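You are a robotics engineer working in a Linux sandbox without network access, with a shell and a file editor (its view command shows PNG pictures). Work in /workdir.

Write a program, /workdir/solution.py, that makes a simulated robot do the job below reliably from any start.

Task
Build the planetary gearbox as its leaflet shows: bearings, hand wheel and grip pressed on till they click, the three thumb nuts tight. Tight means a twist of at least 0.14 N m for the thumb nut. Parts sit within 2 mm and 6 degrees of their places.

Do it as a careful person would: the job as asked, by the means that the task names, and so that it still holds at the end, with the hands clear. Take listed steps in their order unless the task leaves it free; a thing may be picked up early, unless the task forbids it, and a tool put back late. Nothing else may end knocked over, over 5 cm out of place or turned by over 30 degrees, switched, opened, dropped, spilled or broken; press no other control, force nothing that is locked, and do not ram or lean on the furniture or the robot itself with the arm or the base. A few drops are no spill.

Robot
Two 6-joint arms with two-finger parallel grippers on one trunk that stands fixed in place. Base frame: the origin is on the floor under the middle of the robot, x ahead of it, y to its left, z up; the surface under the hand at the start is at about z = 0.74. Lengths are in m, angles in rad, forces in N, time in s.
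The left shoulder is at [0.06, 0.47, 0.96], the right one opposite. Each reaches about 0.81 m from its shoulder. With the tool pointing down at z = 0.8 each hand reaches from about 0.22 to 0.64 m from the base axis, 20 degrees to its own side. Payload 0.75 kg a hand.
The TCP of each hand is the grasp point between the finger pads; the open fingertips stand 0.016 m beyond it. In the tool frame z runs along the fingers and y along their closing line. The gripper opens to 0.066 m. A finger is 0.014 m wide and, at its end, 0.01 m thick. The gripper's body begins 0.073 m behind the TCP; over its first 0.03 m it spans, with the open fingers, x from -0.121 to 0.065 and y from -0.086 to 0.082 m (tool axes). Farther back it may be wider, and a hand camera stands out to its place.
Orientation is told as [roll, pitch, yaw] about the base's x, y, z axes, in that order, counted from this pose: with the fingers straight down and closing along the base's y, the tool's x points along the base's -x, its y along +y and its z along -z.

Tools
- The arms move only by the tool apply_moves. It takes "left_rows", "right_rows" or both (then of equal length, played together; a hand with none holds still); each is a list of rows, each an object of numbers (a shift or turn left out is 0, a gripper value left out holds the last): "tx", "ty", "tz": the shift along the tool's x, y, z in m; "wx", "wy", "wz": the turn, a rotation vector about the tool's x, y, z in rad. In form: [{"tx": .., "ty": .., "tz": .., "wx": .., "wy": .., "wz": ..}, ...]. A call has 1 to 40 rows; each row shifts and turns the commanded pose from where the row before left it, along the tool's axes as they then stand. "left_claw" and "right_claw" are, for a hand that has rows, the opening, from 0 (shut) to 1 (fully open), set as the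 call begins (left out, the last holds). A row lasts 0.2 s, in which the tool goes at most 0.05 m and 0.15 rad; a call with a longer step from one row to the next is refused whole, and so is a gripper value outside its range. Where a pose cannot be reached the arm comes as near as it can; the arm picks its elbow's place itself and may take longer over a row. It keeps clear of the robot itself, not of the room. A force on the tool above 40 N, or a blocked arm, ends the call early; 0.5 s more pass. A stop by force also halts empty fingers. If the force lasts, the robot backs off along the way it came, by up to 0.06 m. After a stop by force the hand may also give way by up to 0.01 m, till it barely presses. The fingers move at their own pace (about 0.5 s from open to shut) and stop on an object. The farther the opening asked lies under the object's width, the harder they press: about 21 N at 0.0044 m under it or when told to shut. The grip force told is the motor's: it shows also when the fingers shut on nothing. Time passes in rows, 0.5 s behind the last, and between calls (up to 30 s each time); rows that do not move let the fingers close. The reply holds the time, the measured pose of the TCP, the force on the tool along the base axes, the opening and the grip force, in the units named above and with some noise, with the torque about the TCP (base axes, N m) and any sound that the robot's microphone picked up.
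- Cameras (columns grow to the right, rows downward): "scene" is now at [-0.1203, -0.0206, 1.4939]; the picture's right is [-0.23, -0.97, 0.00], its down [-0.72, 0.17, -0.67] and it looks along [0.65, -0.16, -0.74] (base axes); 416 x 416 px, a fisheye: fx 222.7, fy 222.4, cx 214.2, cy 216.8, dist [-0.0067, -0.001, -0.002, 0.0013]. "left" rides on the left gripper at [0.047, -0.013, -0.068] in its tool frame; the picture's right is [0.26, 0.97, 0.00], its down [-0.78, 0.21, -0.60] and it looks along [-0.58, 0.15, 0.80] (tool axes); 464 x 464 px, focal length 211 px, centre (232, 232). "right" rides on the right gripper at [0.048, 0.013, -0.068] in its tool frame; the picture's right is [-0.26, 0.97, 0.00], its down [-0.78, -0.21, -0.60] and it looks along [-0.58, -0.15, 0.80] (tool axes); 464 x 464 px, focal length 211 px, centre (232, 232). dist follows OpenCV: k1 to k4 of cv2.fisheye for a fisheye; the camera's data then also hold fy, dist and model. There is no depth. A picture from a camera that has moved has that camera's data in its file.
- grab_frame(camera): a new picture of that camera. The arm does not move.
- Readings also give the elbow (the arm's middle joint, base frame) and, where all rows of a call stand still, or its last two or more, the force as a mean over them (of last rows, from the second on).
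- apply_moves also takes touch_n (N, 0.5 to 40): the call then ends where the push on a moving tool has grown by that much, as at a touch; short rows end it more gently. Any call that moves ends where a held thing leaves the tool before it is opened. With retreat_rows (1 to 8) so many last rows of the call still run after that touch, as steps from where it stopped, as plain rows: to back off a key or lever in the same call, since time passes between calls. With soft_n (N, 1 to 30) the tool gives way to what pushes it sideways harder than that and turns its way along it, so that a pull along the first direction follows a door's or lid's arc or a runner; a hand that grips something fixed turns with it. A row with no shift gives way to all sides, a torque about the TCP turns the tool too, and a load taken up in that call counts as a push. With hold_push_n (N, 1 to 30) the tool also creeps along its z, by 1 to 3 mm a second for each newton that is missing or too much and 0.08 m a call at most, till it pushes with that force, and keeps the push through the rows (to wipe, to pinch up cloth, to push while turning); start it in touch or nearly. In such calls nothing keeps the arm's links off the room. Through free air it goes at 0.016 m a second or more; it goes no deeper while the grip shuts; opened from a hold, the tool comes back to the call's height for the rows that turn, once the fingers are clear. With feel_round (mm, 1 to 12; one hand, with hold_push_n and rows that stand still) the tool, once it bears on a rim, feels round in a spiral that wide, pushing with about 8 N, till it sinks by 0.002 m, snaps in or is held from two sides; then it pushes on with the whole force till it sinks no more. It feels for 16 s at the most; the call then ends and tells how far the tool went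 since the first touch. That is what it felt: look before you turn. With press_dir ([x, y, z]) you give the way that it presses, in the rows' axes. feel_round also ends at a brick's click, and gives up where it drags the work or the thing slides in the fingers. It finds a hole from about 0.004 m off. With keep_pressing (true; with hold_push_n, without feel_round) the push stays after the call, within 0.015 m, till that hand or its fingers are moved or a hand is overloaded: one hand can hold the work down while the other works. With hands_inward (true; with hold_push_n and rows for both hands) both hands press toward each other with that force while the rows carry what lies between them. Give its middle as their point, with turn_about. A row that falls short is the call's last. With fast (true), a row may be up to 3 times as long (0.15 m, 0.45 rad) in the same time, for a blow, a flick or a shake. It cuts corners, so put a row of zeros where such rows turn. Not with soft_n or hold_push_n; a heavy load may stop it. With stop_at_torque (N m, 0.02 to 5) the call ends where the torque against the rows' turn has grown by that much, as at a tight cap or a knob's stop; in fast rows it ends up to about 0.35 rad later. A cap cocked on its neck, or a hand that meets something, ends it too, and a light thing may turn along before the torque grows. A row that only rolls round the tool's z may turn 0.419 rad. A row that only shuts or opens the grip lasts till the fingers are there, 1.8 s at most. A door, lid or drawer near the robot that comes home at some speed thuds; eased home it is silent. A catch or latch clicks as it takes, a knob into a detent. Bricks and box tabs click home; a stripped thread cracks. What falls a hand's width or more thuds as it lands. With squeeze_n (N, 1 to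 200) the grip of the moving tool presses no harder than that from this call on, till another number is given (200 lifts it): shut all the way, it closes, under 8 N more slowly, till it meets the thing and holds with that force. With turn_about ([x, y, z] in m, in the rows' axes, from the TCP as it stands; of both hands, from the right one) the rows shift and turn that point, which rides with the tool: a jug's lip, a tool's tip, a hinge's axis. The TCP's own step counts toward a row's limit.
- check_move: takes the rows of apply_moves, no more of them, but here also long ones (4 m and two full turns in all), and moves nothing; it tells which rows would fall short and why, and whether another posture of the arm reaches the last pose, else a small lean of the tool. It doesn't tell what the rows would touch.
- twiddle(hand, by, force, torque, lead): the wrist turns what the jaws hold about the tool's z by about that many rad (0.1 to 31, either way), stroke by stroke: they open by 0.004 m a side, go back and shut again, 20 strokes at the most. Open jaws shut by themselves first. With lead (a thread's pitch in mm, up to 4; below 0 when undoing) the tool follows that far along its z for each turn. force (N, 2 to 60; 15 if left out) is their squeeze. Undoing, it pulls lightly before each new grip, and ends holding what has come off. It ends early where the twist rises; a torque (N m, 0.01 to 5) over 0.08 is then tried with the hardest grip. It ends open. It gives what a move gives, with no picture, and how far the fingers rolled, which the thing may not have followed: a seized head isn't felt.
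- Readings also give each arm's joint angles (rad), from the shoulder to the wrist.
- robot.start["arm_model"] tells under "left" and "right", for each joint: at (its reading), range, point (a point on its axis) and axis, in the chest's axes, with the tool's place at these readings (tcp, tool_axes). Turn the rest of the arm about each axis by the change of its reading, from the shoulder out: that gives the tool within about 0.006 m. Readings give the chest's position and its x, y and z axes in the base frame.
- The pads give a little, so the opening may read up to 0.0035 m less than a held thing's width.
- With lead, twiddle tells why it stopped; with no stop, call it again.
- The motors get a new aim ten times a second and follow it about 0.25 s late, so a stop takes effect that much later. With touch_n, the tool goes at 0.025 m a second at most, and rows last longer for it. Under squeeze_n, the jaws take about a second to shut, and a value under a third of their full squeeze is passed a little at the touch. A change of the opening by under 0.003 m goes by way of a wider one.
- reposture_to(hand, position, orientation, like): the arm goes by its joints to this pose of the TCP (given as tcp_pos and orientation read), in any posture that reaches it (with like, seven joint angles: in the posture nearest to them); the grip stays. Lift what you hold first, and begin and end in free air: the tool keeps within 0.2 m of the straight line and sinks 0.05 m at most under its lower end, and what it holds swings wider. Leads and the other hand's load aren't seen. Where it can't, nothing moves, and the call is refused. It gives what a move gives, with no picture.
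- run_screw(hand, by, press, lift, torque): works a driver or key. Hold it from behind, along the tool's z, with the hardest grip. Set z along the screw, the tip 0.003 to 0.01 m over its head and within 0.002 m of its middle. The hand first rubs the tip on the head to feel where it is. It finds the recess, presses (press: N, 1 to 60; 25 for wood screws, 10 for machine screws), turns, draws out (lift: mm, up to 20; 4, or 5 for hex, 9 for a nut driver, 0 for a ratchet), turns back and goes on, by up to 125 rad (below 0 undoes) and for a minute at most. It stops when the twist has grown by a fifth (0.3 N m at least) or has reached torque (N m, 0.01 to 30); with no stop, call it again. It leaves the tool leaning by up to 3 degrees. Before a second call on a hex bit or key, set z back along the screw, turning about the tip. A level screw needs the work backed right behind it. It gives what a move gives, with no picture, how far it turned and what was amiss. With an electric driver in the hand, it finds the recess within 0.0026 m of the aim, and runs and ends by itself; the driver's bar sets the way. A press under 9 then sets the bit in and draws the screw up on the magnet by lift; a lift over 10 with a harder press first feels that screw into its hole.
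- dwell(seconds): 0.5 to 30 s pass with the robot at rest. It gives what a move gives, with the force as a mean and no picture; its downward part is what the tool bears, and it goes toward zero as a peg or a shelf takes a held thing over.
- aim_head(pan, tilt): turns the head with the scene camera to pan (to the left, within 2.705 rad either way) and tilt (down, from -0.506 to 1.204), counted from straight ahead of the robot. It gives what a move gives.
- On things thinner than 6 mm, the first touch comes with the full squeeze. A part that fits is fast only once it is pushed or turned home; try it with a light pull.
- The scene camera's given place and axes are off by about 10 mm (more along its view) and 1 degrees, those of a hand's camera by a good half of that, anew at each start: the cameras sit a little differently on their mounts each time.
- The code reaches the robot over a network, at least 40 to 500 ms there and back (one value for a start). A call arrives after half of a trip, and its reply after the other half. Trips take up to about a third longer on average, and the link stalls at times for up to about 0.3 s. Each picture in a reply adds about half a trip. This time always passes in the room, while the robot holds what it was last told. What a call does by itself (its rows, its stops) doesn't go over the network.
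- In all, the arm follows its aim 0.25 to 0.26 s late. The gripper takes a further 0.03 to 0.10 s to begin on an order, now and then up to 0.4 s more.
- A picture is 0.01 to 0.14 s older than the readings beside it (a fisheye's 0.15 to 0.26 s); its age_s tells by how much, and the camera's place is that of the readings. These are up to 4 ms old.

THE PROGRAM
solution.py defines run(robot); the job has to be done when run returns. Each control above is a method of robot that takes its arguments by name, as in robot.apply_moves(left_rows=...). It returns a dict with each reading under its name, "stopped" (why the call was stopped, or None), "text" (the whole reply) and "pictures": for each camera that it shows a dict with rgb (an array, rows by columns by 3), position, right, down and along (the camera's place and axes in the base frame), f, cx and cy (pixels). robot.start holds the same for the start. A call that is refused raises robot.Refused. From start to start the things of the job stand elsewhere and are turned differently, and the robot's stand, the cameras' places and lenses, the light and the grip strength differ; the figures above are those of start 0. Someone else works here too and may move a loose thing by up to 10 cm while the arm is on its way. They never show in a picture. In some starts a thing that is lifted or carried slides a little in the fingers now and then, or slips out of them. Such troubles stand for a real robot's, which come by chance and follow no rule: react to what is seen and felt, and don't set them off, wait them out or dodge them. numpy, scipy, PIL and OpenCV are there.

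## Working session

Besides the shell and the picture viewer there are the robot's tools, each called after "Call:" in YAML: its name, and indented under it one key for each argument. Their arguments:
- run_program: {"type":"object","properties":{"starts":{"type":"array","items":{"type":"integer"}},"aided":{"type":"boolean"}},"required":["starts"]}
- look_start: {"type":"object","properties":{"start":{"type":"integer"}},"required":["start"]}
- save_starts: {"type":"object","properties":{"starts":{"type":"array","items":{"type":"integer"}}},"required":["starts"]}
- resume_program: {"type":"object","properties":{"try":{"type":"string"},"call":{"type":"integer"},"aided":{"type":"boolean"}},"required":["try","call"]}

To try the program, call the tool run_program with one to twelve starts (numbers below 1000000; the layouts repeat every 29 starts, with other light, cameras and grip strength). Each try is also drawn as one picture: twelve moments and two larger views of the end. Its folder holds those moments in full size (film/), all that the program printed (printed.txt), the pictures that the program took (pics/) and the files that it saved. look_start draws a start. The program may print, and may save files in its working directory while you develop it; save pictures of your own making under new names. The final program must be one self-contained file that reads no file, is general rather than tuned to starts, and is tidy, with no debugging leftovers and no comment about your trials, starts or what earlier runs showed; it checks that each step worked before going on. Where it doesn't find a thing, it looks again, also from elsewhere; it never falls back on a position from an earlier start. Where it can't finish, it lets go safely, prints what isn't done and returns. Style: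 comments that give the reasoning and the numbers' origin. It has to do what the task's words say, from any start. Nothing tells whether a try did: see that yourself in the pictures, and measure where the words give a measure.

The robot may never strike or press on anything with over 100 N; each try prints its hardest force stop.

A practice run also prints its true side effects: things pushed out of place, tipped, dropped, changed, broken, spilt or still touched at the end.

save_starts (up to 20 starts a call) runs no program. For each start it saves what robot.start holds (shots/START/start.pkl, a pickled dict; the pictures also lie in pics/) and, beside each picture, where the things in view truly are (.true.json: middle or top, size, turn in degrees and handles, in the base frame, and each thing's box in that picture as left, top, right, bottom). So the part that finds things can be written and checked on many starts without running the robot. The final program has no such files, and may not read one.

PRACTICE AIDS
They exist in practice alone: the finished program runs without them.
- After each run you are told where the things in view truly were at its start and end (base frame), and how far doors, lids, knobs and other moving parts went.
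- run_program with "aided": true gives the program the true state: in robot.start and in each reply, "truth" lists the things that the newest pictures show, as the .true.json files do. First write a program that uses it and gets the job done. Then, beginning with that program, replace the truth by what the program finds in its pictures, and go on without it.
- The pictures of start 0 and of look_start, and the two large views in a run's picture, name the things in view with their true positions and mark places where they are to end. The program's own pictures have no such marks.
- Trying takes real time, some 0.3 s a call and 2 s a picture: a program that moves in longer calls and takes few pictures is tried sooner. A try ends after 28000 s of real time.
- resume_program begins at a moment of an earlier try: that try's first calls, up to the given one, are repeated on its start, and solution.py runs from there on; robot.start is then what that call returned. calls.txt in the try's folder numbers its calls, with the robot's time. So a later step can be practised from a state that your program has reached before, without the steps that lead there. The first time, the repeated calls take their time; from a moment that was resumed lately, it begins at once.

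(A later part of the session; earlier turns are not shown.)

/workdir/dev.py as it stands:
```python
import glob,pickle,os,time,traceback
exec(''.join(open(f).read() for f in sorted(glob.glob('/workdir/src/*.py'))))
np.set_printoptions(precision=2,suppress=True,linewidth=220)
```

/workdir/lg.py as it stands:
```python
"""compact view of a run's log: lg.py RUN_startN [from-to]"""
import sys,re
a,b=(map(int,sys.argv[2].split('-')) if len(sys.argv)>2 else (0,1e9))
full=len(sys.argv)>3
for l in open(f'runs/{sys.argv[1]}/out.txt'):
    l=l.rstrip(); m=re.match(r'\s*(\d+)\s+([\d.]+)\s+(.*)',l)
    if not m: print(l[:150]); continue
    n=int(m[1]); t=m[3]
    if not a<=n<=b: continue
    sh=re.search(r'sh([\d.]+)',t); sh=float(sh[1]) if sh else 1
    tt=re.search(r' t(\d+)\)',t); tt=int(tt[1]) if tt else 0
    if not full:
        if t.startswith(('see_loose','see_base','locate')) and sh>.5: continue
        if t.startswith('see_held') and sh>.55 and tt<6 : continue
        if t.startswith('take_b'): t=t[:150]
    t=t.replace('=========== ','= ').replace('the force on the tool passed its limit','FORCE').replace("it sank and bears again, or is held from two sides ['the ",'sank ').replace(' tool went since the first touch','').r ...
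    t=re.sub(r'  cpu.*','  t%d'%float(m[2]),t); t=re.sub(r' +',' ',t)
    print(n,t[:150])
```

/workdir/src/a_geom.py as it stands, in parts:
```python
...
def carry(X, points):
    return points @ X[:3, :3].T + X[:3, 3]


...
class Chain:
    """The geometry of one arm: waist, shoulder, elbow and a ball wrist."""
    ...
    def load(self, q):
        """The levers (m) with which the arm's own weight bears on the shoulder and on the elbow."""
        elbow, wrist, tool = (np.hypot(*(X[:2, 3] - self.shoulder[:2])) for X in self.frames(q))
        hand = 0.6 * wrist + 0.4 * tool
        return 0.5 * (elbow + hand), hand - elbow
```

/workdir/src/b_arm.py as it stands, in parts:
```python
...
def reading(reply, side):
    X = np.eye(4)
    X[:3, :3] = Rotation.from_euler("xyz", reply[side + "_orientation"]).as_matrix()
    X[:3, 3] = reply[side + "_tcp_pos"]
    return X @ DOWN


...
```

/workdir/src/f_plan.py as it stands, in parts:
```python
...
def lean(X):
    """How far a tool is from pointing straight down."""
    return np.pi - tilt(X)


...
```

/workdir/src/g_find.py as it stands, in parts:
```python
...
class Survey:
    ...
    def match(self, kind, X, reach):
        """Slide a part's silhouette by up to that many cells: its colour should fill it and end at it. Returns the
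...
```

```bash
cd /workdir && for s in 9 15; do echo "### $s"; python3 lg.py 021_start$s | grep -v "passes True\|line_up"; done; echo "### 12"; python3 lg.py 021_start12 0-640| grep -v "passes True gate4\|line_up"
```

```text
### 9
69 take_bearings base [393.5 14.4] 1, 31 loose: sun :77,44,38,26 plan:90,84,81 ball:91,91,87,86,57,56,38 ring:84 spac:95,93,91,83,60,50,49 carr:97 thu
69 build = sun gear t90
73 plan left lean0.00 z63.3
100 sight [-0.1 0.6 1.1] t0.4 y0 sh0.97 T(392,19 r1 f12 y-52 t0)
100 build = planet gear t150
104 plan left lean0.30 z17.6
115 see_held [ 1.3 0.4 17. ] t18.8 f39.8 sh0.78 w40.2 T(279,-36 f39 y173 t18)
135 sight [-0. 0.2 1.8] t0.7 y1 sh0.92 T(429,20 r38 f12 y162 t0)
135 build = planet gear t202
142 plan right lean0.10 z19.2
157 set_down
171 plan left lean0.15 z21.0
202 sight [-0.1 1.6 1.3] t1.9 y0 sh0.78 T(373,53 r38 f12 y110 t0)
202 build = planet gear t300
209 plan right lean0.05 z19.3
239 sight [-0.7 -0.1 1.9] t0.7 y1 sh0.86 T(374,-12 r35 f12 y81 t0)
239 build = ball bearing t358
243 plan right lean0.20 z25.3
270 sight [ 0.1 -0.1 4.5] t2.0 y1 sh1.00 T(429,20 r37 f25 y-93 t4)
279 ! ['heard: snap']
282 tamp 10 N felt -0.6
286 sight [ 0. -0. -0.1] t0.5 y1 sh1.00 T(429,20 r37 f21 y-93 t0)
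286 build = ball bearing t422
290 plan right lean0.10 z24.5
320 sight [0.2 0.1 0.8] t0.5 y1 sh1.00 T(372,51 r37 f22 y-50 t0)
330 ! ['heard: snap']
333 tamp 10 N felt -0.6
337 sight [ 0.3 -0. 0.1] t0.5 y1 sh1.00 T(372,52 r38 f21 y-49 t0)
337 build = ball bearing t492
341 plan right lean0.00 z23.3
367 ! row 3 (right hand): sank right: [0.0002, -0.0004, -0.0129]']
368 see_held [ 3.7 -0.1 15.3] t1.9 f47.5 sh0.81 T(374,-13 r38 f48 y-71 t7)
375 sight [ 0.3 -0.1 0.3] t0.4 y1 sh1.00 T(374,-13 r38 f22 y-72 t0)
385 ! ['heard: snap']
388 tamp 10 N felt -0.6
392 sight [ 0.1 -0.1 -0.6] t0.4 y1 sh0.98 T(373,-13 r38 f21 y-76 t0)
392 build = ring gear t577
399 plan left lean0.00 z19.8
418 see_held [ 4.5 61.3 16.8] t7.6 f20.3 sh0.94 T(394,18 r3 f21 y-138 t8)
421 see_held [ 6.1 61.2 15.7] t7.5 f20.4 sh0.91 T(394,19 r2 f21 y-136 t7)
421 passes False gate8 [ 1.8 -0.1 8.4]
424 see_held [ 4.3 61.2 17.7] t7.3 f43.3 sh0.97 T(395,16 r5 f43 y-138 t7)
437 sight [ 0.7 -0.5 -0.5] t0.3 y1 sh0.98 T(392,20 r0 f12 y-140 t0)
437 build = spacer t639
444 plan right lean0.15 z18.8
471 sight [ 0.1 -0.1 -2.1] t0.6 y1 sh0.53 T(429,20 r37 f27 y170 t0)
475 sight [-0.1 0.1 -1.5] t0.3 y1 sh0.50 T(429,20 r37 f27 y170 t0)
479 sight [ 0.2 0.2 -0.3] t2.0 y1 sh0.49 T(429,20 r37 f27 y170 t0)
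479 build = spacer t701
483 plan right lean0.20 z19.0
512 sight [-0. -0.1 -0.5] t0.7 y1 sh0.45 T(372,52 r38 f27 y-156 t0)
516 sight [-0.3 -0.1 15.8] t0.9 y1 sh0.45 T(372,52 r38 f27 y-156 t0)
520 sight [-0. 0.3 0.4] t0.9 y1 sh0.51 T(372,52 r38 f27 y-156 t0)
520 build = spacer t761
524 plan right lean0.00 z9.9
559 sight [-0. -0.1 -1.2] t0.7 y1 sh0.53 T(374,-13 r38 f27 y-87 t0)
563 sight [-0.7 -0.5 32.4] t2.4 y1 sh0.45 T(374,-13 r38 f27 y-87 t0)
567 sight [ 0.3 -0.3 0.6] t2.0 y1 sh0.56 T(374,-13 r38 f27 y-87 t0)
Stopped: time limit. Not fitted: carrier, ball bearing, thumb nut, thumb nut, thumb nut, spacer, hand wheel, grip
570 end cpu 62 wall 1477
### 15
69 take_bearings base [389. 203.3] -0, 29 loose: sun :60,44 plan:88,88,81 ball:85,76,56,53,51,48,45 ring:88 spac:92,86,79,75,61,58,54 carr:95 thum:96,
69 build = sun gear t96
73 plan left lean0.00 z65.5
103 sight [-0.1 0.6 1.1] t0.2 y-1 sh0.88 T(385,205 r0 f12 y-153 t0)
103 build = planet gear t167
107 plan left lean0.00 z20.6
the planet gear is no longer where it was
111 recover
118 plan left lean0.40 z22.1
155 sight [-0.9 1.3 1.6] t2.1 y-3 sh0.81 T(422,205 r37 f12 y-137 t0)
155 build = planet gear t241
no hand can get at this planet gear
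159 recover
170 plan left lean0.00 z21.1
202 sight [-1.7 0.5 1. ] t2.1 y-1 sh0.77 T(365,238 r39 f12 y16 t0)
202 build = planet gear t306
no hand can get at this planet gear
206 recover
209 search
no hand can get at this planet gear
273 recover
276 search
no hand can get at this planet gear
340 recover
343 search
407 plan left lean0.85 z19.0
424 see_held [10.9 0.2 15.9] t19.5 f37.8 sh0.54 w41.4 T(603,7 f38 y1 t28)
424 set_down
428 see_held [10.9 0.2 15.9] t19.8 f34.2 sh0.31 T(328,35 f34 y-109 t27)
435 plan left lean0.00 z20.8
467 sight [-0.5 0.5 0.1] t1.7 y-0 sh0.89 T(365,173 r38 f12 y-140 t0)
467 build = ball bearing t707
471 plan left lean0.20 z25.6
497 sight [ 0.3 -0.2 1.2] t0.7 y-0 sh1.00 T(422,205 r37 f22 y-74 t0)
507 ! ['heard: snap']
510 tamp 10 N felt -0.6
514 sight [-0. -0. 0.4] t0.2 y-0 sh1.00 T(422,205 r37 f21 y-75 t0)
514 build = ball bearing t778
518 plan left lean0.00 z23.9
536 ! row 3 (left hand): sank left: [-0.0007, -0.0004, -0.0345]']
544 sight [-0.2 0.1 0.9] t0.9 y-1 sh1.00 T(366,237 r37 f22 y-79 t0)
554 ! ['heard: snap']
557 tamp 10 N felt 1.0
561 sight [-0.2 -0. -0.2] t0.8 y-1 sh1.00 T(367,237 r37 f21 y-79 t0)
Stopped: time limit. Not fitted: ball bearing, ring gear, spacer, spacer, spacer, carrier, ball bearing, thumb nut, thumb nut, thumb nut, spacer, hand
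564 end cpu 103 wall 1339
### 12
69 take_bearings base [362. 54.5] -45, 30 loose: sun :60,30,26 plan:93,89,74 ball:96,92,92,87,65,64,61 ring:93 spac:93,92,88,85,57,52,47 carr:97 thum
69 build = sun gear t86
88 locate [ 672.9 -419.7 763.8] t106 sh0.00 sc0.27 T(-)
88 search
149 plan left lean0.00 z58.7
160 see_held [18. 0.6 61.8] t15.9 f36.9 sh0.83 w6.4 T(264,189 f36 y-161 t19)
173 passes True gate8 [0.2 0. 2.9]
180 sight [0. 0.3 1.1] t0.2 y-45 sh0.90 T(358,50 r0 f12 y-36 t0)
180 build = planet gear t261
184 plan right lean0.00 z17.5
198 see_held [ 6. -0.3 17.7] t14.5 f32.1 sh0.81 w40.4 T(270,-144 f34 y-80 t17)
213 passes True gate14 [1. 0.7 0.3]
214 passes True gate8 [1. 0.6 0.4]
220 sight [ 0.4 -0.8 1.9] t1.3 y-45 sh0.87 T(386,23 r39 f12 y-161 t0)
220 build = planet gear t328
224 plan right lean0.40 z21.4
244 passes True gate14 [ 1.2 -0.1 9.6]
246 passes True gate8 [ 0.7 -0.2 1.5]
253 sight [-0.7 -0.9 1. ] t2.1 y-46 sh0.82 T(368,85 r36 f12 y-150 t0)
253 build = planet gear t367
257 plan right lean0.70 z20.4
274 set_down
288 plan left lean0.05 z19.6
310 passes True gate14 [-0.4 1.2 9.9]
312 passes True gate8 [-0.5 1.1 2.1]
319 sight [-0.9 1.1 0.2] t2.8 y-44 sh0.86 T(321,42 r38 f12 y120 t0)
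319 build = ball bearing t463
323 plan right lean0.20 z25.1
357 sight [0.4 0.2 3.4] t2.3 y-45 sh1.00 T(385,24 r37 f25 y-61 t4)
365 ! ['heard: snap']
368 tamp 10 N felt 0.6
372 sight [-0.1 0.2 0.2] t0.1 y-45 sh1.00 T(384,24 r37 f21 y-61 t0)
372 build = ball bearing t535
376 plan right lean0.30 z25.4 cpu3.9
403 sight [-0.1 0.3 4.5] t2.5 y-45 sh0.98 T(368,86 r37 f25 y-66 t4)
416 tamp 10 N felt 5.6
420 sight [0.2 0.2 1.2] t0.6 y-44 sh0.98 T(368,87 r38 f22 y-63 t0)
431 tamp 16 N felt 5.7
435 sight [-0.1 -0. 2. ] t0.4 y-45 sh0.98 T(368,87 r38 f22 y-62 t0)
446 tamp 22 N felt 7.6
450 sight [-0. 0.2 1.8] t0.4 y-45 sh1.00 T(368,87 r38 f22 y-62 t0)
450 build = ball bearing t635
454 plan right lean0.00 z23.2
482 sight [ 0.1 -0.1 4.2] t1.7 y-45 sh1.00 T(322,40 r37 f26 y-78 t3)
488 ! ['heard: snap']
494 tamp 10 N felt -0.1
498 sight [ 0.2 -0.2 -0.3] t0.8 y-45 sh1.00 T(322,41 r37 f21 y-86 t0)
498 build = ring gear t698
505 plan left lean0.00 z18.3
526 see_held [ -4. -60.7 20. ] t2.3 f13.5 sh0.87 T(360,53 r3 f19 y154 t6)
526 passes True gate14 [2.2 2.4 2.9]
528 see_held [ -4. -60.7 19.9] t2.4 f13.7 sh0.82 T(360,53 r3 f19 y154 t6)
528 passes True gate8 [2.2 2.4 3. ]
535 sight [0.9 1.8 6.3] t5.9 y-45 sh0.94 T(360,53 r3 f19 y154 t6)
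546 tamp 5 N felt 9.8
550 sight [1.4 1.9 6.3] t5.7 y-45 sh0.94 T(360,53 r3 f19 y154 t6)
563 tamp 8 N felt 11.6
567 sight [0.7 2.4 6.4] t5.9 y-45 sh0.82 T(360,53 r4 f19 y155 t6)
578 tamp 11 N felt 8.4
582 sight [1.4 1.7 6.6] t5.9 y-45 sh0.95 T(360,53 r4 f19 y155 t6)
the ring gear does not go home
582 recover
589 sight [1.3 1.4 6.4] t5.7 y-45 sh0.84 T(360,53 r4 f19 y155 t6)
602 tamp 5 N felt 11.2
606 sight [1.2 2.1 6.8] t6.1 y-45 sh0.92 T(360,53 r4 f19 y155 t6)
618 tamp 8 N felt 11.3
622 sight [1.3 1.5 6.4] t5.7 y-45 sh0.94 T(360,53 r4 f19 y156 t6)
633 tamp 11 N felt 11.1
637 sight [1.2 1.5 6.3] t5.6 y-45 sh0.93 T(360,52 r3 f19 y157 t6)
the ring gear does not go home
637 recover
the ring gear does not go home
the ring gear does not go home
the ring gear does not go home
the ring gear does not go home
the ring gear does not go home
the ring gear does not go home
Stopped: the ring gear could not be fitted. Not fitted: ring gear, spacer, spacer, spacer, carrier, ball bearing, thumb nut, thumb nut, thumb nut, spa
```

```bash
cd /workdir && cat tt.py; python3 tt.py 021_start5 right 353-365; python3 tt.py 021_start6 left 315-325; python3 tt.py 021_start12 left 404-416;  python3 tt.py 021_start12 right 404-416 | head -3; grep -o '"name": "thumb nut"[^}]*}' -m1 -r runs/021_start19 shots/19 | head -3
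```

```text
import pickle,sys,numpy as np
np.set_printoptions(precision=3,suppress=True,linewidth=220)
fits,tr=pickle.load(open(f'runs/{sys.argv[1]}/fits.pkl','rb')); side=sys.argv[2]
for a in sys.argv[3:]:
    lo,hi=(list(map(int,a.split('-')))*2)[:2]
    for n in range(lo,hi+1):
        name,k,r=tr[n-1]
        if name=='grab_frame': continue
        q=r.get(side+'_joint angles')
        print(n,name[:8],r.get('time'),{a:b for a,b in k.items() if a not in('position','orientation','like','press_dir')},np.array(r[side+'_tcp_pos'])*1e3,np.array(r[side+'_orientation']),'F',r[side+'_ft_force'],'T',r[side+'_ft_torque'],'w',r[side+'_grip_width'],np.array(q)[[0,1,3,4,5,6]] if q else '',(r['stopped'] or '')[:30])
353 apply_mo 598.9 {} [353.6 -21.9 864.6] [ 0.022 -0.014  1.04 ] F [-12.0, -18.0, -0.3] T [0.15, -0.08, -0.03] w 0.0655 [ 0.983  0.73   1.112  0.024  1.29  -0.066] 
354 repostur 599.9 {'hand': 'right'} [353.7 -21.6 864.4] [ 0.023 -0.012  1.042] F [-11.5, -17.9, -1.3] T [0.21, -0.19, -0.03] w 0.0655 [ 0.983  0.731  1.107  0.024  1.295 -0.066] 
355 apply_mo 601.2 {'right_claw': 0.3257575757575757} [353.8 -21.3 854. ] [ 0.02  -0.014  1.044] F [2.4, 2.4, 5.0] T [-0.2, 0.2, -0.07] w 0.0221 [ 0.984  0.742  1.122  0.021  1.265 -0.068] 
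357 apply_mo 604.3 {} [356.8 -19.5 808.5] [ 0.019 -0.021  1.046] F [6.0, 9.6, 15.2] T [0.15, 0.33, 0.2] w 0.0219 [ 0.981  0.812  1.152  0.023  1.159 -0.075] 
358 apply_mo 607.1 {} [356.1 -19.2 808.1] [ 0.026 -0.025  1.04 ] F [5.5, 8.1, 16.9] T [0.35, 0.49, 0.14] w 0.0219 [ 0.979  0.81   1.159  0.03   1.152 -0.075] 
359 apply_mo 610.0 {} [355.8 -19.  808.3] [ 0.024 -0.024  1.036] F [3.8, 6.6, 20.5] T [0.48, 0.55, 0.17] w 0.0219 [ 0.981  0.808  1.159  0.028  1.152 -0.068] 
360 apply_mo 611.4 {'right_claw': 0.17424242424242423} [355.9 -17.6 809.2] [ 0.024 -0.031  1.042] F [-2.3, 2.2, 19.3] T [0.42, 0.37, 0.12] w 0.0125 [ 0.983  0.806  1.161  0.028  1.145 -0.072] 
361 apply_mo 612.9 {} [357.1 -13.4 809.2] [ 0.022 -0.052  1.045] F [-0.1, 5.6, 29.8] T [0.36, 0.28, 0.32] w 0.0115 [ 0.984  0.806  1.161  0.03   1.124 -0.075] 
362 apply_mo 615.7 {'hold_push_n': 10} [355.9 -15.3 809.2] [ 0.024 -0.04   1.046] F [-3.2, 0.3, 15.3] T [0.44, 0.2, 0.13] w 0.0111 [ 0.984  0.808  1.159  0.03   1.138 -0.075] 
363 apply_mo 617.8 {'right_claw': 0.3257575757575757} [355.8 -15.  809.5] [ 0.026 -0.04   1.045] F [-0.4, -0.7, 0.1] T [-0.12, 0.02, 0.02] w 0.0209 [ 0.984  0.808  1.157  0.031  1.138 -0.075] 
364 apply_mo 619.6 {} [352.  -19.6 839.7] [ 0.037 -0.087  1.059] F [2.6, 3.6, -7.3] T [0.23, -0.21, 0.03] w 0.0209 [ 0.979  0.712  1.232  0.049  1.114 -0.101] 
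365 repostur 620.9 {'hand': 'right'} [355.3 -12.8 872.9] [ 0.03  -0.065  1.047] F [-12.2, -18.0, -0.5] T [0.25, -0.05, 0.02] w 0.0209 [ 0.984  0.714  1.112  0.037  1.253 -0.075] 
315 apply_mo 589.2 {} [379.6  88.  862.2] [ 0.12   0.052 -1.159] F [-11.8, 15.9, -0.2] T [-0.13, -0.22, -0.03] w 0.0659 [ 0.927  0.62   1.325 -0.138  1.223 -0.187] 
316 repostur 590.4 {'hand': 'left'} [379.8  87.7 862.4] [ 0.12   0.054 -1.159] F [-8.8, 12.1, 0.0] T [-0.07, -0.12, -0.01] w 0.0659 [ 0.927  0.623  1.319 -0.138  1.229 -0.188] 
317 apply_mo 591.7 {'left_claw': 0.3257575757575757} [379.1  87.9 850.8] [ 0.119  0.053 -1.164] F [2.8, -3.4, 4.7] T [0.31, 0.22, 0.04] w 0.0212 [ 0.927  0.635  1.337 -0.136  1.197 -0.19 ] 
319 apply_mo 595.0 {} [380.3  87.5 803.6] [ 0.11   0.049 -1.175] F [0.1, -3.3, 13.9] T [0.16, 0.69, 0.06] w 0.0213 [ 0.922  0.71   1.372 -0.134  1.084 -0.192] 
320 apply_mo 596.5 {'left_claw': 0.17424242424242423} [378.8  86.2 804.1] [ 0.106  0.047 -1.175] F [-3.2, 1.9, 13.8] T [0.02, 0.56, 0.13] w 0.0127 [ 0.923  0.709  1.372 -0.131  1.084 -0.192] 
321 apply_mo 598.0 {} [380.1  82.4 804.6] [ 0.107  0.028 -1.176] F [-2.8, -0.7, 29.3] T [-0.03, 1.32, 0.03] w 0.0125 [ 0.925  0.707  1.372 -0.127  1.066 -0.192] 
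322 apply_mo 600.9 {'hold_push_n': 10} [380.1  83.6 804.8] [ 0.108  0.031 -1.176] F [0.5, -3.0, 14.3] T [-0.25, 0.42, 0.07] w 0.0116 [ 0.923  0.707  1.372 -0.127  1.07  -0.194] 
323 apply_mo 602.2 {'left_claw': 0.3257575757575757} [381.1  85.6 804.3] [ 0.109  0.039 -1.177] F [-3.6, 3.8, 11.3] T [-0.5, 0.28, 0.01] w 0.0218 [ 0.92   0.709  1.374 -0.129  1.075 -0.197] 
324 apply_mo 603.9 {} [381.1  87.1 849.2] [ 0.112  0.044 -1.16 ] F [-1.6, 2.6, -8.0] T [-0.26, -0.23, -0.07] w 0.0218 [ 0.922  0.639  1.335 -0.129  1.187 -0.192] 
325 repostur 605.0 {'hand': 'left'} [381.8  86.1 854.8] [ 0.114  0.044 -1.157] F [-1.8, 2.3, -8.7] T [-0.22, -0.24, -0.04] w 0.0218 [ 0.922  0.635  1.323 -0.129  1.204 -0.192] 
404 apply_mo 580.9 {} [ 313.7  433.  1002.8] [-0.082 -0.295 -0.061] F [0.9, 0.6, -0.1] T [0.0, -0.02, -0.01] w 0.066 [ 0.086 -0.518  2.279  0.084  1.087 -0.016] 
405 repostur 581.7 {'hand': 'right'} [ 313.7  433.  1002.9] [-0.082 -0.295 -0.061] F [0.3, 0.3, -0.6] T [-0.01, 0.0, 0.0] w 0.066 [ 0.086 -0.518  2.279  0.084  1.087 -0.016] 
406 apply_mo 582.7 {'right_claw': 0.3257575757575757} [ 313.7  433.  1002.9] [-0.082 -0.295 -0.061] F [-0.1, -0.1, -0.5] T [0.03, 0.02, 0.01] w 0.066 [ 0.086 -0.518  2.279  0.084  1.087 -0.016] 
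408 apply_mo 585.2 {} [ 313.7  433.  1002.9] [-0.082 -0.295 -0.061] F [0.5, -0.6, -0.3] T [0.01, -0.02, 0.02] w 0.066 [ 0.086 -0.518  2.279  0.084  1.087 -0.016] 
409 apply_mo 587.9 {} [ 313.7  433.  1002.9] [-0.082 -0.295 -0.061] F [1.3, -0.4, 0.4] T [0.0, 0.0, 0.03] w 0.066 [ 0.086 -0.518  2.279  0.084  1.087 -0.016] 
410 apply_mo 590.4 {} [ 313.7  433.  1002.9] [-0.082 -0.295 -0.061] F [0.5, -0.1, -0.2] T [-0.04, 0.02, 0.01] w 0.066 [ 0.086 -0.518  2.279  0.084  1.087 -0.016] 
411 apply_mo 591.6 {'right_claw': 0.17424242424242423} [ 313.7  433.  1002.9] [-0.082 -0.295 -0.061] F [0.6, -0.2, 1.0] T [-0.01, 0.03, -0.01] w 0.066 [ 0.086 -0.518  2.279  0.084  1.087 -0.016] 
412 apply_mo 592.4 {} [ 313.7  433.  1002.9] [-0.082 -0.295 -0.061] F [0.3, -0.4, -0.2] T [0.0, -0.03, -0.04] w 0.066 [ 0.086 -0.518  2.279  0.084  1.087 -0.016] 
413 apply_mo 595.0 {'hold_push_n': 10} [ 313.7  433.  1002.9] [-0.082 -0.295 -0.061] F [0.6, 0.4, -1.2] T [0.04, -0.01, 0.01] w 0.066 [ 0.086 -0.518  2.279  0.084  1.087 -0.016] 
414 apply_mo 596.0 {'right_claw': 0.3257575757575757} [ 313.7  433.  1002.9] [-0.082 -0.295 -0.061] F [-0.4, 0.1, -0.6] T [-0.03, 0.02, 0.03] w 0.066 [ 0.086 -0.518  2.279  0.084  1.087 -0.017] 
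415 apply_mo 597.5 {} [ 313.7  433.  1003. ] [-0.082 -0.295 -0.061] F [0.6, -0.7, -0.2] T [0.0, 0.01, 0.01] w 0.066 [ 0.086 -0.518  2.279  0.084  1.087 -0.017] 
416 repostur 598.4 {'hand': 'right'} [ 313.7  433.  1003. ] [-0.082 -0.295 -0.061] F [0.1, 0.3, 0.8] T [0.0, -0.03, -0.02] w 0.066 [ 0.086 -0.518  2.279  0.084  1.087 -0.017] 
404 apply_mo 580.9 {} [366.4  88.3 857.2] [-0.075 -0.356  1.154] F [10.9, 21.5, 0.3] T [-0.28, 0.23, 0.03] w 0.0659 [ 1.086  0.899  0.86  -0.061  1.025 -0.033] 
405 repostur 581.7 {'hand': 'right'} [365.4  88.8 855.7] [-0.077 -0.358  1.154] F [7.2, 12.0, 0.3] T [-0.25, 0.21, -0.01] w 0.0659 [ 1.087  0.899  0.867 -0.063  1.016 -0.028] 
406 apply_mo 582.7 {'right_claw': 0.3257575757575757} [365.9  90.1 851.5] [-0.077 -0.373  1.154] F [3.1, 6.3, 5.7] T [-0.35, 0.17, 0.0] w 0.0214 [ 1.087  0.897  0.887 -0.065  0.983 -0.026] 
shots/19/pics/000_scene.true.json:"name": "thumb nut", "centre": [0.403, 0.217, 0.755], "size": [0.025, 0.025, 0.014], "yaw": -52.0, "tilt": 0, "foot_top_z": [0.748, 0.762]}
shots/19/pics/000_right.true.json:"name": "thumb nut", "centre": [0.403, 0.217, 0.755], "size": [0.025, 0.025, 0.014], "yaw": -52.0, "tilt": 0, "foot_top_z": [0.748, 0.762]}
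shots/19/pics/000_left.true.json:"name": "thumb nut", "centre": [0.403, 0.217, 0.755], "size": [0.025, 0.025, 0.014], "yaw": -52.0, "tilt": 0, "foot_top_z": [0.748, 0.762], "box": [319, 190, 338, 207]}
```

```bash
cd /workdir && python3 tt.py 021_start12 right 408-413; ls runs/021_start6/film | head -20; python3 -c "
from PIL import Image
a=Image.open('runs/021_start6/film.png'); print(a.size)
import glob
for f in sorted(glob.glob('runs/021_start6/film/*'))[:3]: print(f,Image.open(f).size)"
```

```text
408 apply_mo 585.2 {} [367.   89.4 802.9] [-0.078 -0.366  1.162] F [2.8, 6.2, 5.3] T [-0.26, 0.24, -0.05] w 0.0214 [ 1.084  0.965  0.92  -0.065  0.887 -0.033] 
409 apply_mo 587.9 {} [366.5  87.6 800.4] [-0.077 -0.361  1.162] F [-4.4, -7.7, 4.6] T [-0.3, 0.26, -0.08] w 0.0214 [ 1.084  0.963  0.93  -0.063  0.881 -0.035] 
410 apply_mo 590.4 {} [368.   89.  804.2] [-0.084 -0.374  1.166] F [3.5, 6.9, 5.8] T [-0.4, 0.14, -0.03] w 0.0214 [ 1.084  0.958  0.932 -0.07   0.876 -0.033] 
411 apply_mo 591.6 {'right_claw': 0.17424242424242423} [367.9  88.7 802.5] [-0.082 -0.374  1.166] F [2.6, 6.9, 5.1] T [-0.34, 0.1, 0.0] w 0.0115 [ 1.084  0.958  0.937 -0.068  0.871 -0.033] 
412 apply_mo 592.4 {} [367.7  88.6 799.8] [-0.082 -0.375  1.166] F [1.3, 6.0, 5.7] T [-0.31, 0.16, -0.01] w 0.0115 [ 1.084  0.96   0.944 -0.068  0.859 -0.033] 
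413 apply_mo 595.0 {'hold_push_n': 10} [369.7  92.1 795.9] [-0.086 -0.398  1.169] F [-6.1, -9.2, 13.5] T [-0.32, 0.18, -0.04] w 0.0115 [ 1.084  0.97   0.944 -0.07   0.827 -0.033] 
00_0s.png
01_26s.png
02_64s.png
03_91s.png
04_157s.png
05_202s.png
06_287s.png
07_361s.png
08_505s.png
09_622s.png
10_810s.png
11_855s.png
(1280, 1000)
runs/021_start6/film/00_0s.png (640, 400)
runs/021_start6/film/01_26s.png (640, 400)
runs/021_start6/film/02_64s.png (640, 400)
```

View /workdir/runs/021_start6/film.png

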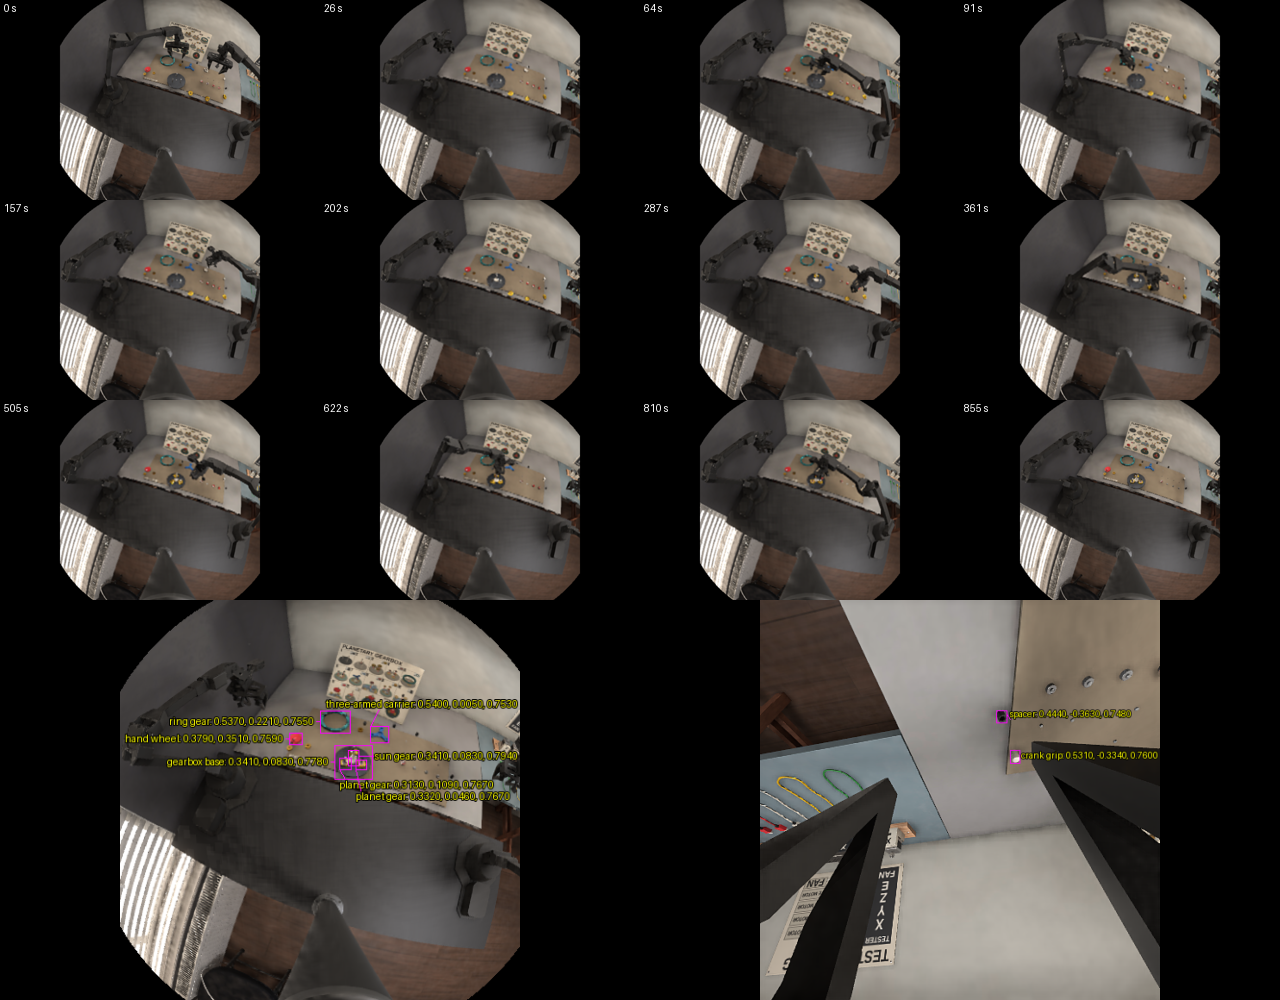

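```bash
cd /workdir && cat > t_tamp.py <<'EOF'
from dev import *
import re
for s in (4,5,6,9,12,15):
    d=f'runs/021_start{s}'; fits,tr=pickle.load(open(d+'/fits.pkl','rb')); ctx=pickle.load(open(d+'/ctx.pkl','rb'))
    for l in open(d+'/out.txt'):
        m=re.match(r'\s*(\d+).*tamp > (\d+) N felt (\S+)',l)
        if not m: continue
        n=int(m[1]); k=max(i for i in range(n-6,n) if 'hold_push_n' in tr[i-1][1]); c=max(i for i in ctx if i<k); C=ctx[c]
        if len(C['fitted'])>6: continue
        side=C['side']; R0=reading(tr[c-2][2],side); ch=Chain(side)
        X=C['tool']@inv(R0)@reading(tr[k-1][2],side)
        P=[carry(inv(X)@C['base'],np.r_[p,61]*MM)*1e3 for p in POSTS]; P.sort(key=lambda p:np.hypot(*p[:2])); S=carry(inv(X)@C['base'],np.r_[0,0,80]*MM)*1e3
        f=lambda p:'(%.0f %.0f b%.0f)'%(p[0],p[1],16-p[2])
        near=min(POSTS,key=lambda p:np.linalg.norm(carry(inv(X)@C['base'],np.r_[p,27]*MM)))
        print(s,n,side,'felt',m[3],'lean%.2f'%lean(X),'w%.1f'%(tr[k-1][2][side+'_grip_width']*1e3),'bearing top',(carry(inv(X)@C['base'],np.r_[near,27]*MM)*1e3-[0,0,16]).round(1),'post',f(P[0]),'sun',f(S))
EOF
python3 t_tamp.py
```

```text
4 329 left felt -0.4 lean0.11 w11.8 bearing top [ 6.   3.4 -1. ] post (2 3 b35) sun (28 -22 b57)
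4 382 left felt 3.1 lean0.01 w12.2 bearing top [ 4.7  3.6 -0.9] post (5 3 b35) sun (-31 -8 b54)
4 443 right felt -1.3 lean0.26 w11.8 bearing top [ 7.8  0.6 -1.1] post (-1 0 b34) sun (-42 1 b43)
4 468 right felt -0.4 lean0.27 w12.3 bearing top [11.8  2.2 -1.8] post (3 2 b35) sun (-38 3 b43)
4 492 right felt -1.2 lean0.27 w12.3 bearing top [12.6  3.3 -2.5] post (3 3 b35) sun (-38 4 b43)
5 272 right felt 0.3 lean0.11 w11.3 bearing top [ 7.1  3.1 -0.3] post (3 3 b34) sun (39 5 b57)
5 317 right felt 0.4 lean0.01 w11.0 bearing top [ 1.2  2.7 -0.5] post (2 3 b34) sun (-15 -31 b54)
5 365 right felt 15.7 lean0.03 w11.1 bearing top [11.  -2.4 16.3] post (10 -2 b18) sun (-11 29 b36)
5 382 right felt 16.5 lean0.02 w11.8 bearing top [ 9.4 -1.3 16.4] post (9 -1 b18) sun (-13 30 b36)
5 399 right felt 16.8 lean0.10 w12.4 bearing top [27.  -1.7 14.8] post (24 -2 b19) sun (1 29 b36)
6 325 left felt 17.4 lean0.03 w11.6 bearing top [12.4  8.6 16.3] post (12 8 b18) sun (19 -29 b37)
6 342 left felt 15.9 lean0.04 w12.1 bearing top [16.1 11.1 17.1] post (15 11 b17) sun (22 -26 b36)
6 359 left felt 19.2 lean0.08 w14.0 bearing top [27.   7.7 18. ] post (24 8 b16) sun (31 -29 b35)
6 416 right felt -0.1 lean0.32 w11.5 bearing top [10.4 -0.4 -1.3] post (-0 -0 b34) sun (2 -37 b55)
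6 462 right felt -0.2 lean0.11 w12.1 bearing top [ 7.8  1.4 -0.2] post (4 1 b34) sun (-34 12 b49)
9 282 right felt -0.6 lean0.21 w11.4 bearing top [7.2 5.1 0. ] post (-0 5 b33) sun (15 37 b56)
9 333 right felt -0.6 lean0.22 w11.2 bearing top [11.3  3.1 -0.6] post (4 3 b34) sun (6 -34 b54)
9 388 right felt -0.6 lean0.01 w11.8 bearing top [ 3.8  3.3 -0. ] post (4 3 b34) sun (-34 4 b53)
12 368 right felt 0.6 lean0.16 w11.4 bearing top [ 9.2 -2.  -0.4] post (4 -2 b34) sun (-9 34 b51)
12 416 right felt 5.6 lean0.43 w11.5 bearing top [15.1 -4.3  2.3] post (1 -4 b29) sun (26 -14 b61)
12 431 right felt 5.7 lean0.44 w12.1 bearing top [18.  -3.1  1.9] post (3 -3 b29) sun (28 -13 b61)
12 446 right felt 7.6 lean0.46 w10.9 bearing top [23.4 -3.4  1. ] post (8 -4 b29) sun (32 -13 b63)
12 494 right felt -0.1 lean0.09 w11.5 bearing top [ 3.5 -2.9  0.5] post (1 -3 b33) sun (-27 -30 b50)
15 510 left felt -0.6 lean0.01 w11.7 bearing top [ 7.6 -1.7 -0.9] post (7 -2 b35) sun (36 -26 b54)
15 557 left felt 1.0 lean0.00 w10.9 bearing top [ 4.5 -1.2 -0.4] post (5 -1 b34) sun (-30 -15 b53)
```

```bash
cd /workdir && (python3 tt.py 021_start4 left 154-157; python3 tt.py 021_start4 right 411-414; python3 tt.py 021_start5 right 237-240; python3 tt.py 021_start9 right 364-367; python3 tt.py 021_start15 left 533-536;  python3 tt.py 021_start12 left 522-527; python3 tt.py 021_start10 right 116-119 146-148) | cut -c1-210; python3 lg.py 021_start9 360-368 1;  python3 lg.py 021_start15 528-537 1;  python3 lg.py 021_start5 230-241 1; python3 lg.py 021_start12 505-526 1
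```

```text
154 apply_mo 238.4 {} [473.1  52.4 833. ] [ 0.072 -0.059 -0.604] F [6.2, -7.4, 5.3] T [0.21, 0.32, 0.06] w 0.0403 [ 0.819  0.979  0.744 -0.084  1.377  0.23 ] 
156 apply_mo 240.3 {} [473.5  52.7 823.7] [ 0.072 -0.063 -0.606] F [6.4, -6.4, 5.9] T [0.19, 0.32, 0.05] w 0.0403 [ 0.819  0.986  0.764 -0.084  1.347  0.23 ] 
157 apply_mo 246.7 {'hold_push_n': 8, 'feel_round': 3} [475.7  51.6 784. ] [ 0.068 -0.084 -0.6  ] F [-0.5, -0.3, 1.4] T [-0.1, 0.06, -0.01] w 0.0407 [ 0.817  1.028  0.819 -0.089  1.23   0.244] stopped in row 3 
411 apply_mo 649.2 {} [420.6  19.3 833.5] [ 0.01  -0.154  0.949] F [2.1, 4.3, 5.7] T [-0.29, 0.33, -0.01] w 0.0207 [ 0.932  0.974  0.761  0.014  1.257 -0.023] 
413 apply_mo 651.1 {} [421.8  20.7 825.2] [ 0.01  -0.161  0.95 ] F [9.5, 12.6, 13.2] T [-0.35, 0.37, 0.05] w 0.0207 [ 0.93   0.984  0.768  0.014  1.229 -0.023] 
414 apply_mo 665.2 {'hold_push_n': 8, 'feel_round': 3} [420.7  20.9 819.1] [ 0.011 -0.206  0.955] F [2.5, 3.4, 2.4] T [-0.02, 0.13, 0.01] w 0.0201 [ 0.932  0.942  0.874  0.017  1.119 -0.031] stopped in row 3 (r
237 apply_mo 405.1 {} [359.8  40.7 835.7] [ 0.026 -0.007  0.969] F [4.9, 10.3, 3.8] T [-0.24, 0.08, -0.03] w 0.0202 [1.031 1.061 0.572 0.026 1.501 0.059] 
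239 apply_mo 407.6 {} [360.8  41.7 826.9] [ 0.026 -0.012  0.969] F [0.6, 0.8, 4.2] T [-0.21, 0.24, -0.02] w 0.0202 [1.031 1.07  0.583 0.026 1.475 0.059] 
240 apply_mo 419.1 {'hold_push_n': 8, 'feel_round': 3} [362.1  44.5 819.5] [ 0.024 -0.009  0.97 ] F [-17.4, -28.7, -4.0] T [0.39, -0.2, -0.01] w 0.0201 [1.031 1.11  0.531 0.024 1.492 0.059] stopped in row 3 (ri
364 apply_mo 537.7 {} [372.7  -7.4 835.7] [ 0.038 -0.009  0.935] F [3.5, 6.1, 6.1] T [-0.32, 0.35, -0.03] w 0.0205 [0.963 0.859 0.965 0.038 1.307 0.016] 
366 apply_mo 539.8 {} [373.9  -7.2 825.2] [ 0.037 -0.012  0.936] F [2.1, 5.2, 11.9] T [-0.53, 0.41, -0.06] w 0.0205 [0.962 0.873 0.977 0.038 1.279 0.014] 
367 apply_mo 543.9 {'hold_push_n': 8, 'feel_round': 3} [374.   -7.8 812.2] [ 0.037 -0.014  0.936] F [-0.6, -1.2, 1.1] T [0.33, -0.18, -0.02] w 0.0202 [0.962 0.887 0.993 0.038 1.248 0.012] stopped in row 3 (righ
533 apply_mo 806.3 {} [369.7 238.8 832.5] [ 0.007  0.037 -0.555] F [1.8, -2.7, 5.1] T [0.16, 0.25, 0.08] w 0.0209 [ 0.642  0.356  1.892 -0.003  0.932  0.089] 
535 apply_mo 808.6 {} [370.9 238.5 824.4] [ 0.005  0.031 -0.555] F [-0.4, -0.3, 12.9] T [0.26, 0.33, 0.02] w 0.0209 [ 0.641  0.374  1.899 -0.003  0.902  0.087] 
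536 apply_mo 825.2 {'hold_push_n': 8, 'feel_round': 3} [370.4 238.  789.3] [ 0.01   0.019 -0.553] F [0.7, -0.4, 1.1] T [-0.39, -0.1, 0.01] w 0.0204 [ 0.646  0.447  1.929 -0.014  0.789  0.101] stopped in row 3 (
522 apply_mo 734.9 {} [418.4  64.7 806. ] [-0.082 -0.047 -1.452] F [2.8, -2.7, 4.2] T [0.19, 0.23, 0.03] w 0.0132 [ 0.813  0.843  1.103  0.099  1.208 -0.677] 
524 apply_mo 736.8 {} [419.5  64.7 795.4] [-0.075 -0.047 -1.445] F [5.9, -4.8, 6.8] T [0.25, 0.48, -0.13] w 0.0132 [ 0.812  0.86   1.108  0.096  1.182 -0.672] 
525 apply_mo 740.9 {'hold_push_n': 4, 'turn_about': [-0.003685865278818881, -0.061374897460712285, 0.032866377309523465]} [420.5  67.3 784.9] [-0.075 -0.048 -1.436] F [-12.8, 14.2, 9.6] T [-0.06, 0.08, 0.02] w 
527 apply_mo 742.1 {} [420.5  67.2 784.9] [-0.077 -0.049 -1.438] F [-11.7, 14.7, 5.4] T [-0.25, -0.15, 0.01] w 0.0134 [ 0.808  0.873  1.124  0.098  1.154 -0.672] 
117 apply_mo 188.0 {} [301.8  53.3 910.5] [-0.046  0.019  1.646] F [-15.1, -33.7, -6.0] T [0.35, -0.23, 0.05] w 0.0662 [ 1.155  0.93   0.578 -0.049  1.628 -0.496] 
119 apply_mo 189.7 {} [325.2  48.  901.4] [-0.028 -0.03   1.614] F [-11.1, -21.5, -6.4] T [0.34, -0.14, -0.02] w 0.0662 [ 1.101  0.916  0.637 -0.01   1.55  -0.513] stopped in row 4 (right hand):
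146 apply_mo 231.0 {} [298.9  55.1 910.6] [-0.042  0.017  1.648] F [-13.5, -33.1, -6.4] T [0.4, -0.06, 0.04] w 0.0662 [ 1.159  0.937  0.564 -0.045  1.637 -0.492] 
148 apply_mo 233.0 {} [343.1  47.5 903.8] [-0.037 -0.061  1.595] F [1.0, 3.6, 0.3] T [0.28, -0.19, 0.02] w 0.0662 [ 1.07   0.927  0.607 -0.002  1.536 -0.524] stopped in row 4 (right hand):
361 see_held [ 3.4 -0. 15.7] t1.3 f69.5 sh1.00 T(373,-14 r39 f68 y-69 t1)
361 see_base [ 0.3 0.7 -0.2] -1.9 sh0.80
365 see_held [ 3.3 -0. 15.8] t1.6 f70.5 sh1.00 T(372,-12 r38 f70 y-69 t1)
365 line_up [ 0.2 -0.2 50.4] lean0.02 q2 0.97
367 ! row 3 (right hand): sank right: [0.0002, -0.0004, -0.0129]']
368 see_held [ 3.7 -0.1 15.3] t1.9 f47.5 sh0.81 T(374,-13 r38 f48 y-71 t7)
368 passes True gate41 [ 0.2 0.1 27. ]
Stopped: time limit. Not fitted: carrier, ball bearing, thumb nut, thumb nut, thumb nut, spacer, hand wheel, grip
the planet gear is no longer where it was
no hand can get at this planet gear
no hand can get at this planet gear
no hand can get at this planet gear
no hand can get at this planet gear
528 see_held [ 1.8 -0. 16.6] t0.8 f47.3 sh1.00 w20.9 T(409,25 f48 y-92 t1)
532 see_held [ 1.8 -0. 16.6] t0.3 f98.0 sh1.00 T(367,239 r38 f96 y-72 t1)
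534 see_held [ 1.8 -0. 16.6] t0.3 f69.2 sh1.00 T(367,237 r37 f68 y-73 t0)
534 line_up [-0.2 -0.1 48.9] lean0.01 q2 1.89
536 ! row 3 (left hand): sank left: [-0.0007, -0.0004, -0.0345]']
537 see_held [ 3. 0. 13.3] t1.1 f29.4 sh0.75 T(366,237 r37 f29 y-77 t5)
537 passes True gate41 [-0.5 0.2 8.6]
Stopped: time limit. Not fitted: ball bearing, ring gear, spacer, spacer, spacer, carrier, ball bearing, thumb nut, thumb nut, thumb nut, spacer, hand
230 see_held [ 2.7 0. 16.7] t0.2 f92.0 sh1.00 T(355,39 r36 f91 y-83 t1)
235 see_held [ 2.7 0. 16.6] t0.6 f78.7 sh1.00 T(360,40 r40 f79 y-83 t0)
238 see_held [ 2.6 0. 16.7] t0.5 f69.6 sh1.00 T(359,37 r37 f68 y-83 t0)
238 line_up [-0.2 -0.8 48.5] lean0.01 q2 0.57
240 ! row 3 (right hand): sank right: [0.0014, 0.0029, -0.0066]']
241 see_held [ 6. -0.1 14.3] t25.0 f55.8 sh0.98 T(360,39 r39 f58 y-77 t28)
241 passes False gate41 [ 0.3 0.9 36.1]
Stopped: time limit. Not fitted: spacer, spacer, carrier, ball bearing, thumb nut, thumb nut, thumb nut, spacer, hand wheel, grip
505 locate [546.1 319.4 745.9] t0 sh0.99 sc0.91 T(543,315 f0 y-107 t0)
505 plan left lean0.00 z18.3
509 see_loose [546. 319.3 745.4] t1 sh0.98
511 see_loose [545.7 318.4 746.1] t1 sh0.98
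515 see_held [ -3.5 -61.1 21.4] t1.9 f36.5 sh1.00 w13.2 T(548,319 f40 y-102 t0)
519 see_held [ -2.9 -61.2 20.8] t3.2 f59.1 sh0.81 T(355,51 r3 f59 y153 t2)
521 see_held [ -3.8 -60.7 21.9] t1.6 f31.0 sh0.80 T(359,51 r1 f33 y154 t1)
523 see_held [ -3.9 -60.7 22.1] t1.4 f32.8 sh0.76 T(358,52 r1 f35 y153 t1)
523 line_up [-0.4 0.5 21.7] lean0.02 q2 1.10
526 see_held [ -4. -60.7 20. ] t2.3 f13.5 sh0.87 T(360,53 r3 f19 y154 t6)
526 passes True gate14 [2.2 2.4 2.9]
the ring gear does not go home
the ring gear does not go home
the ring gear does not go home
the ring gear does not go home
the ring gear does not go home
the ring gear does not go home
the ring gear does not go home
the ring gear does not go home
Stopped: the ring gear could not be fitted. Not fitted: ring gear, spacer, spacer, spacer, carrier, ball bearing, thumb nut, thumb nut, thumb nut, spa
```

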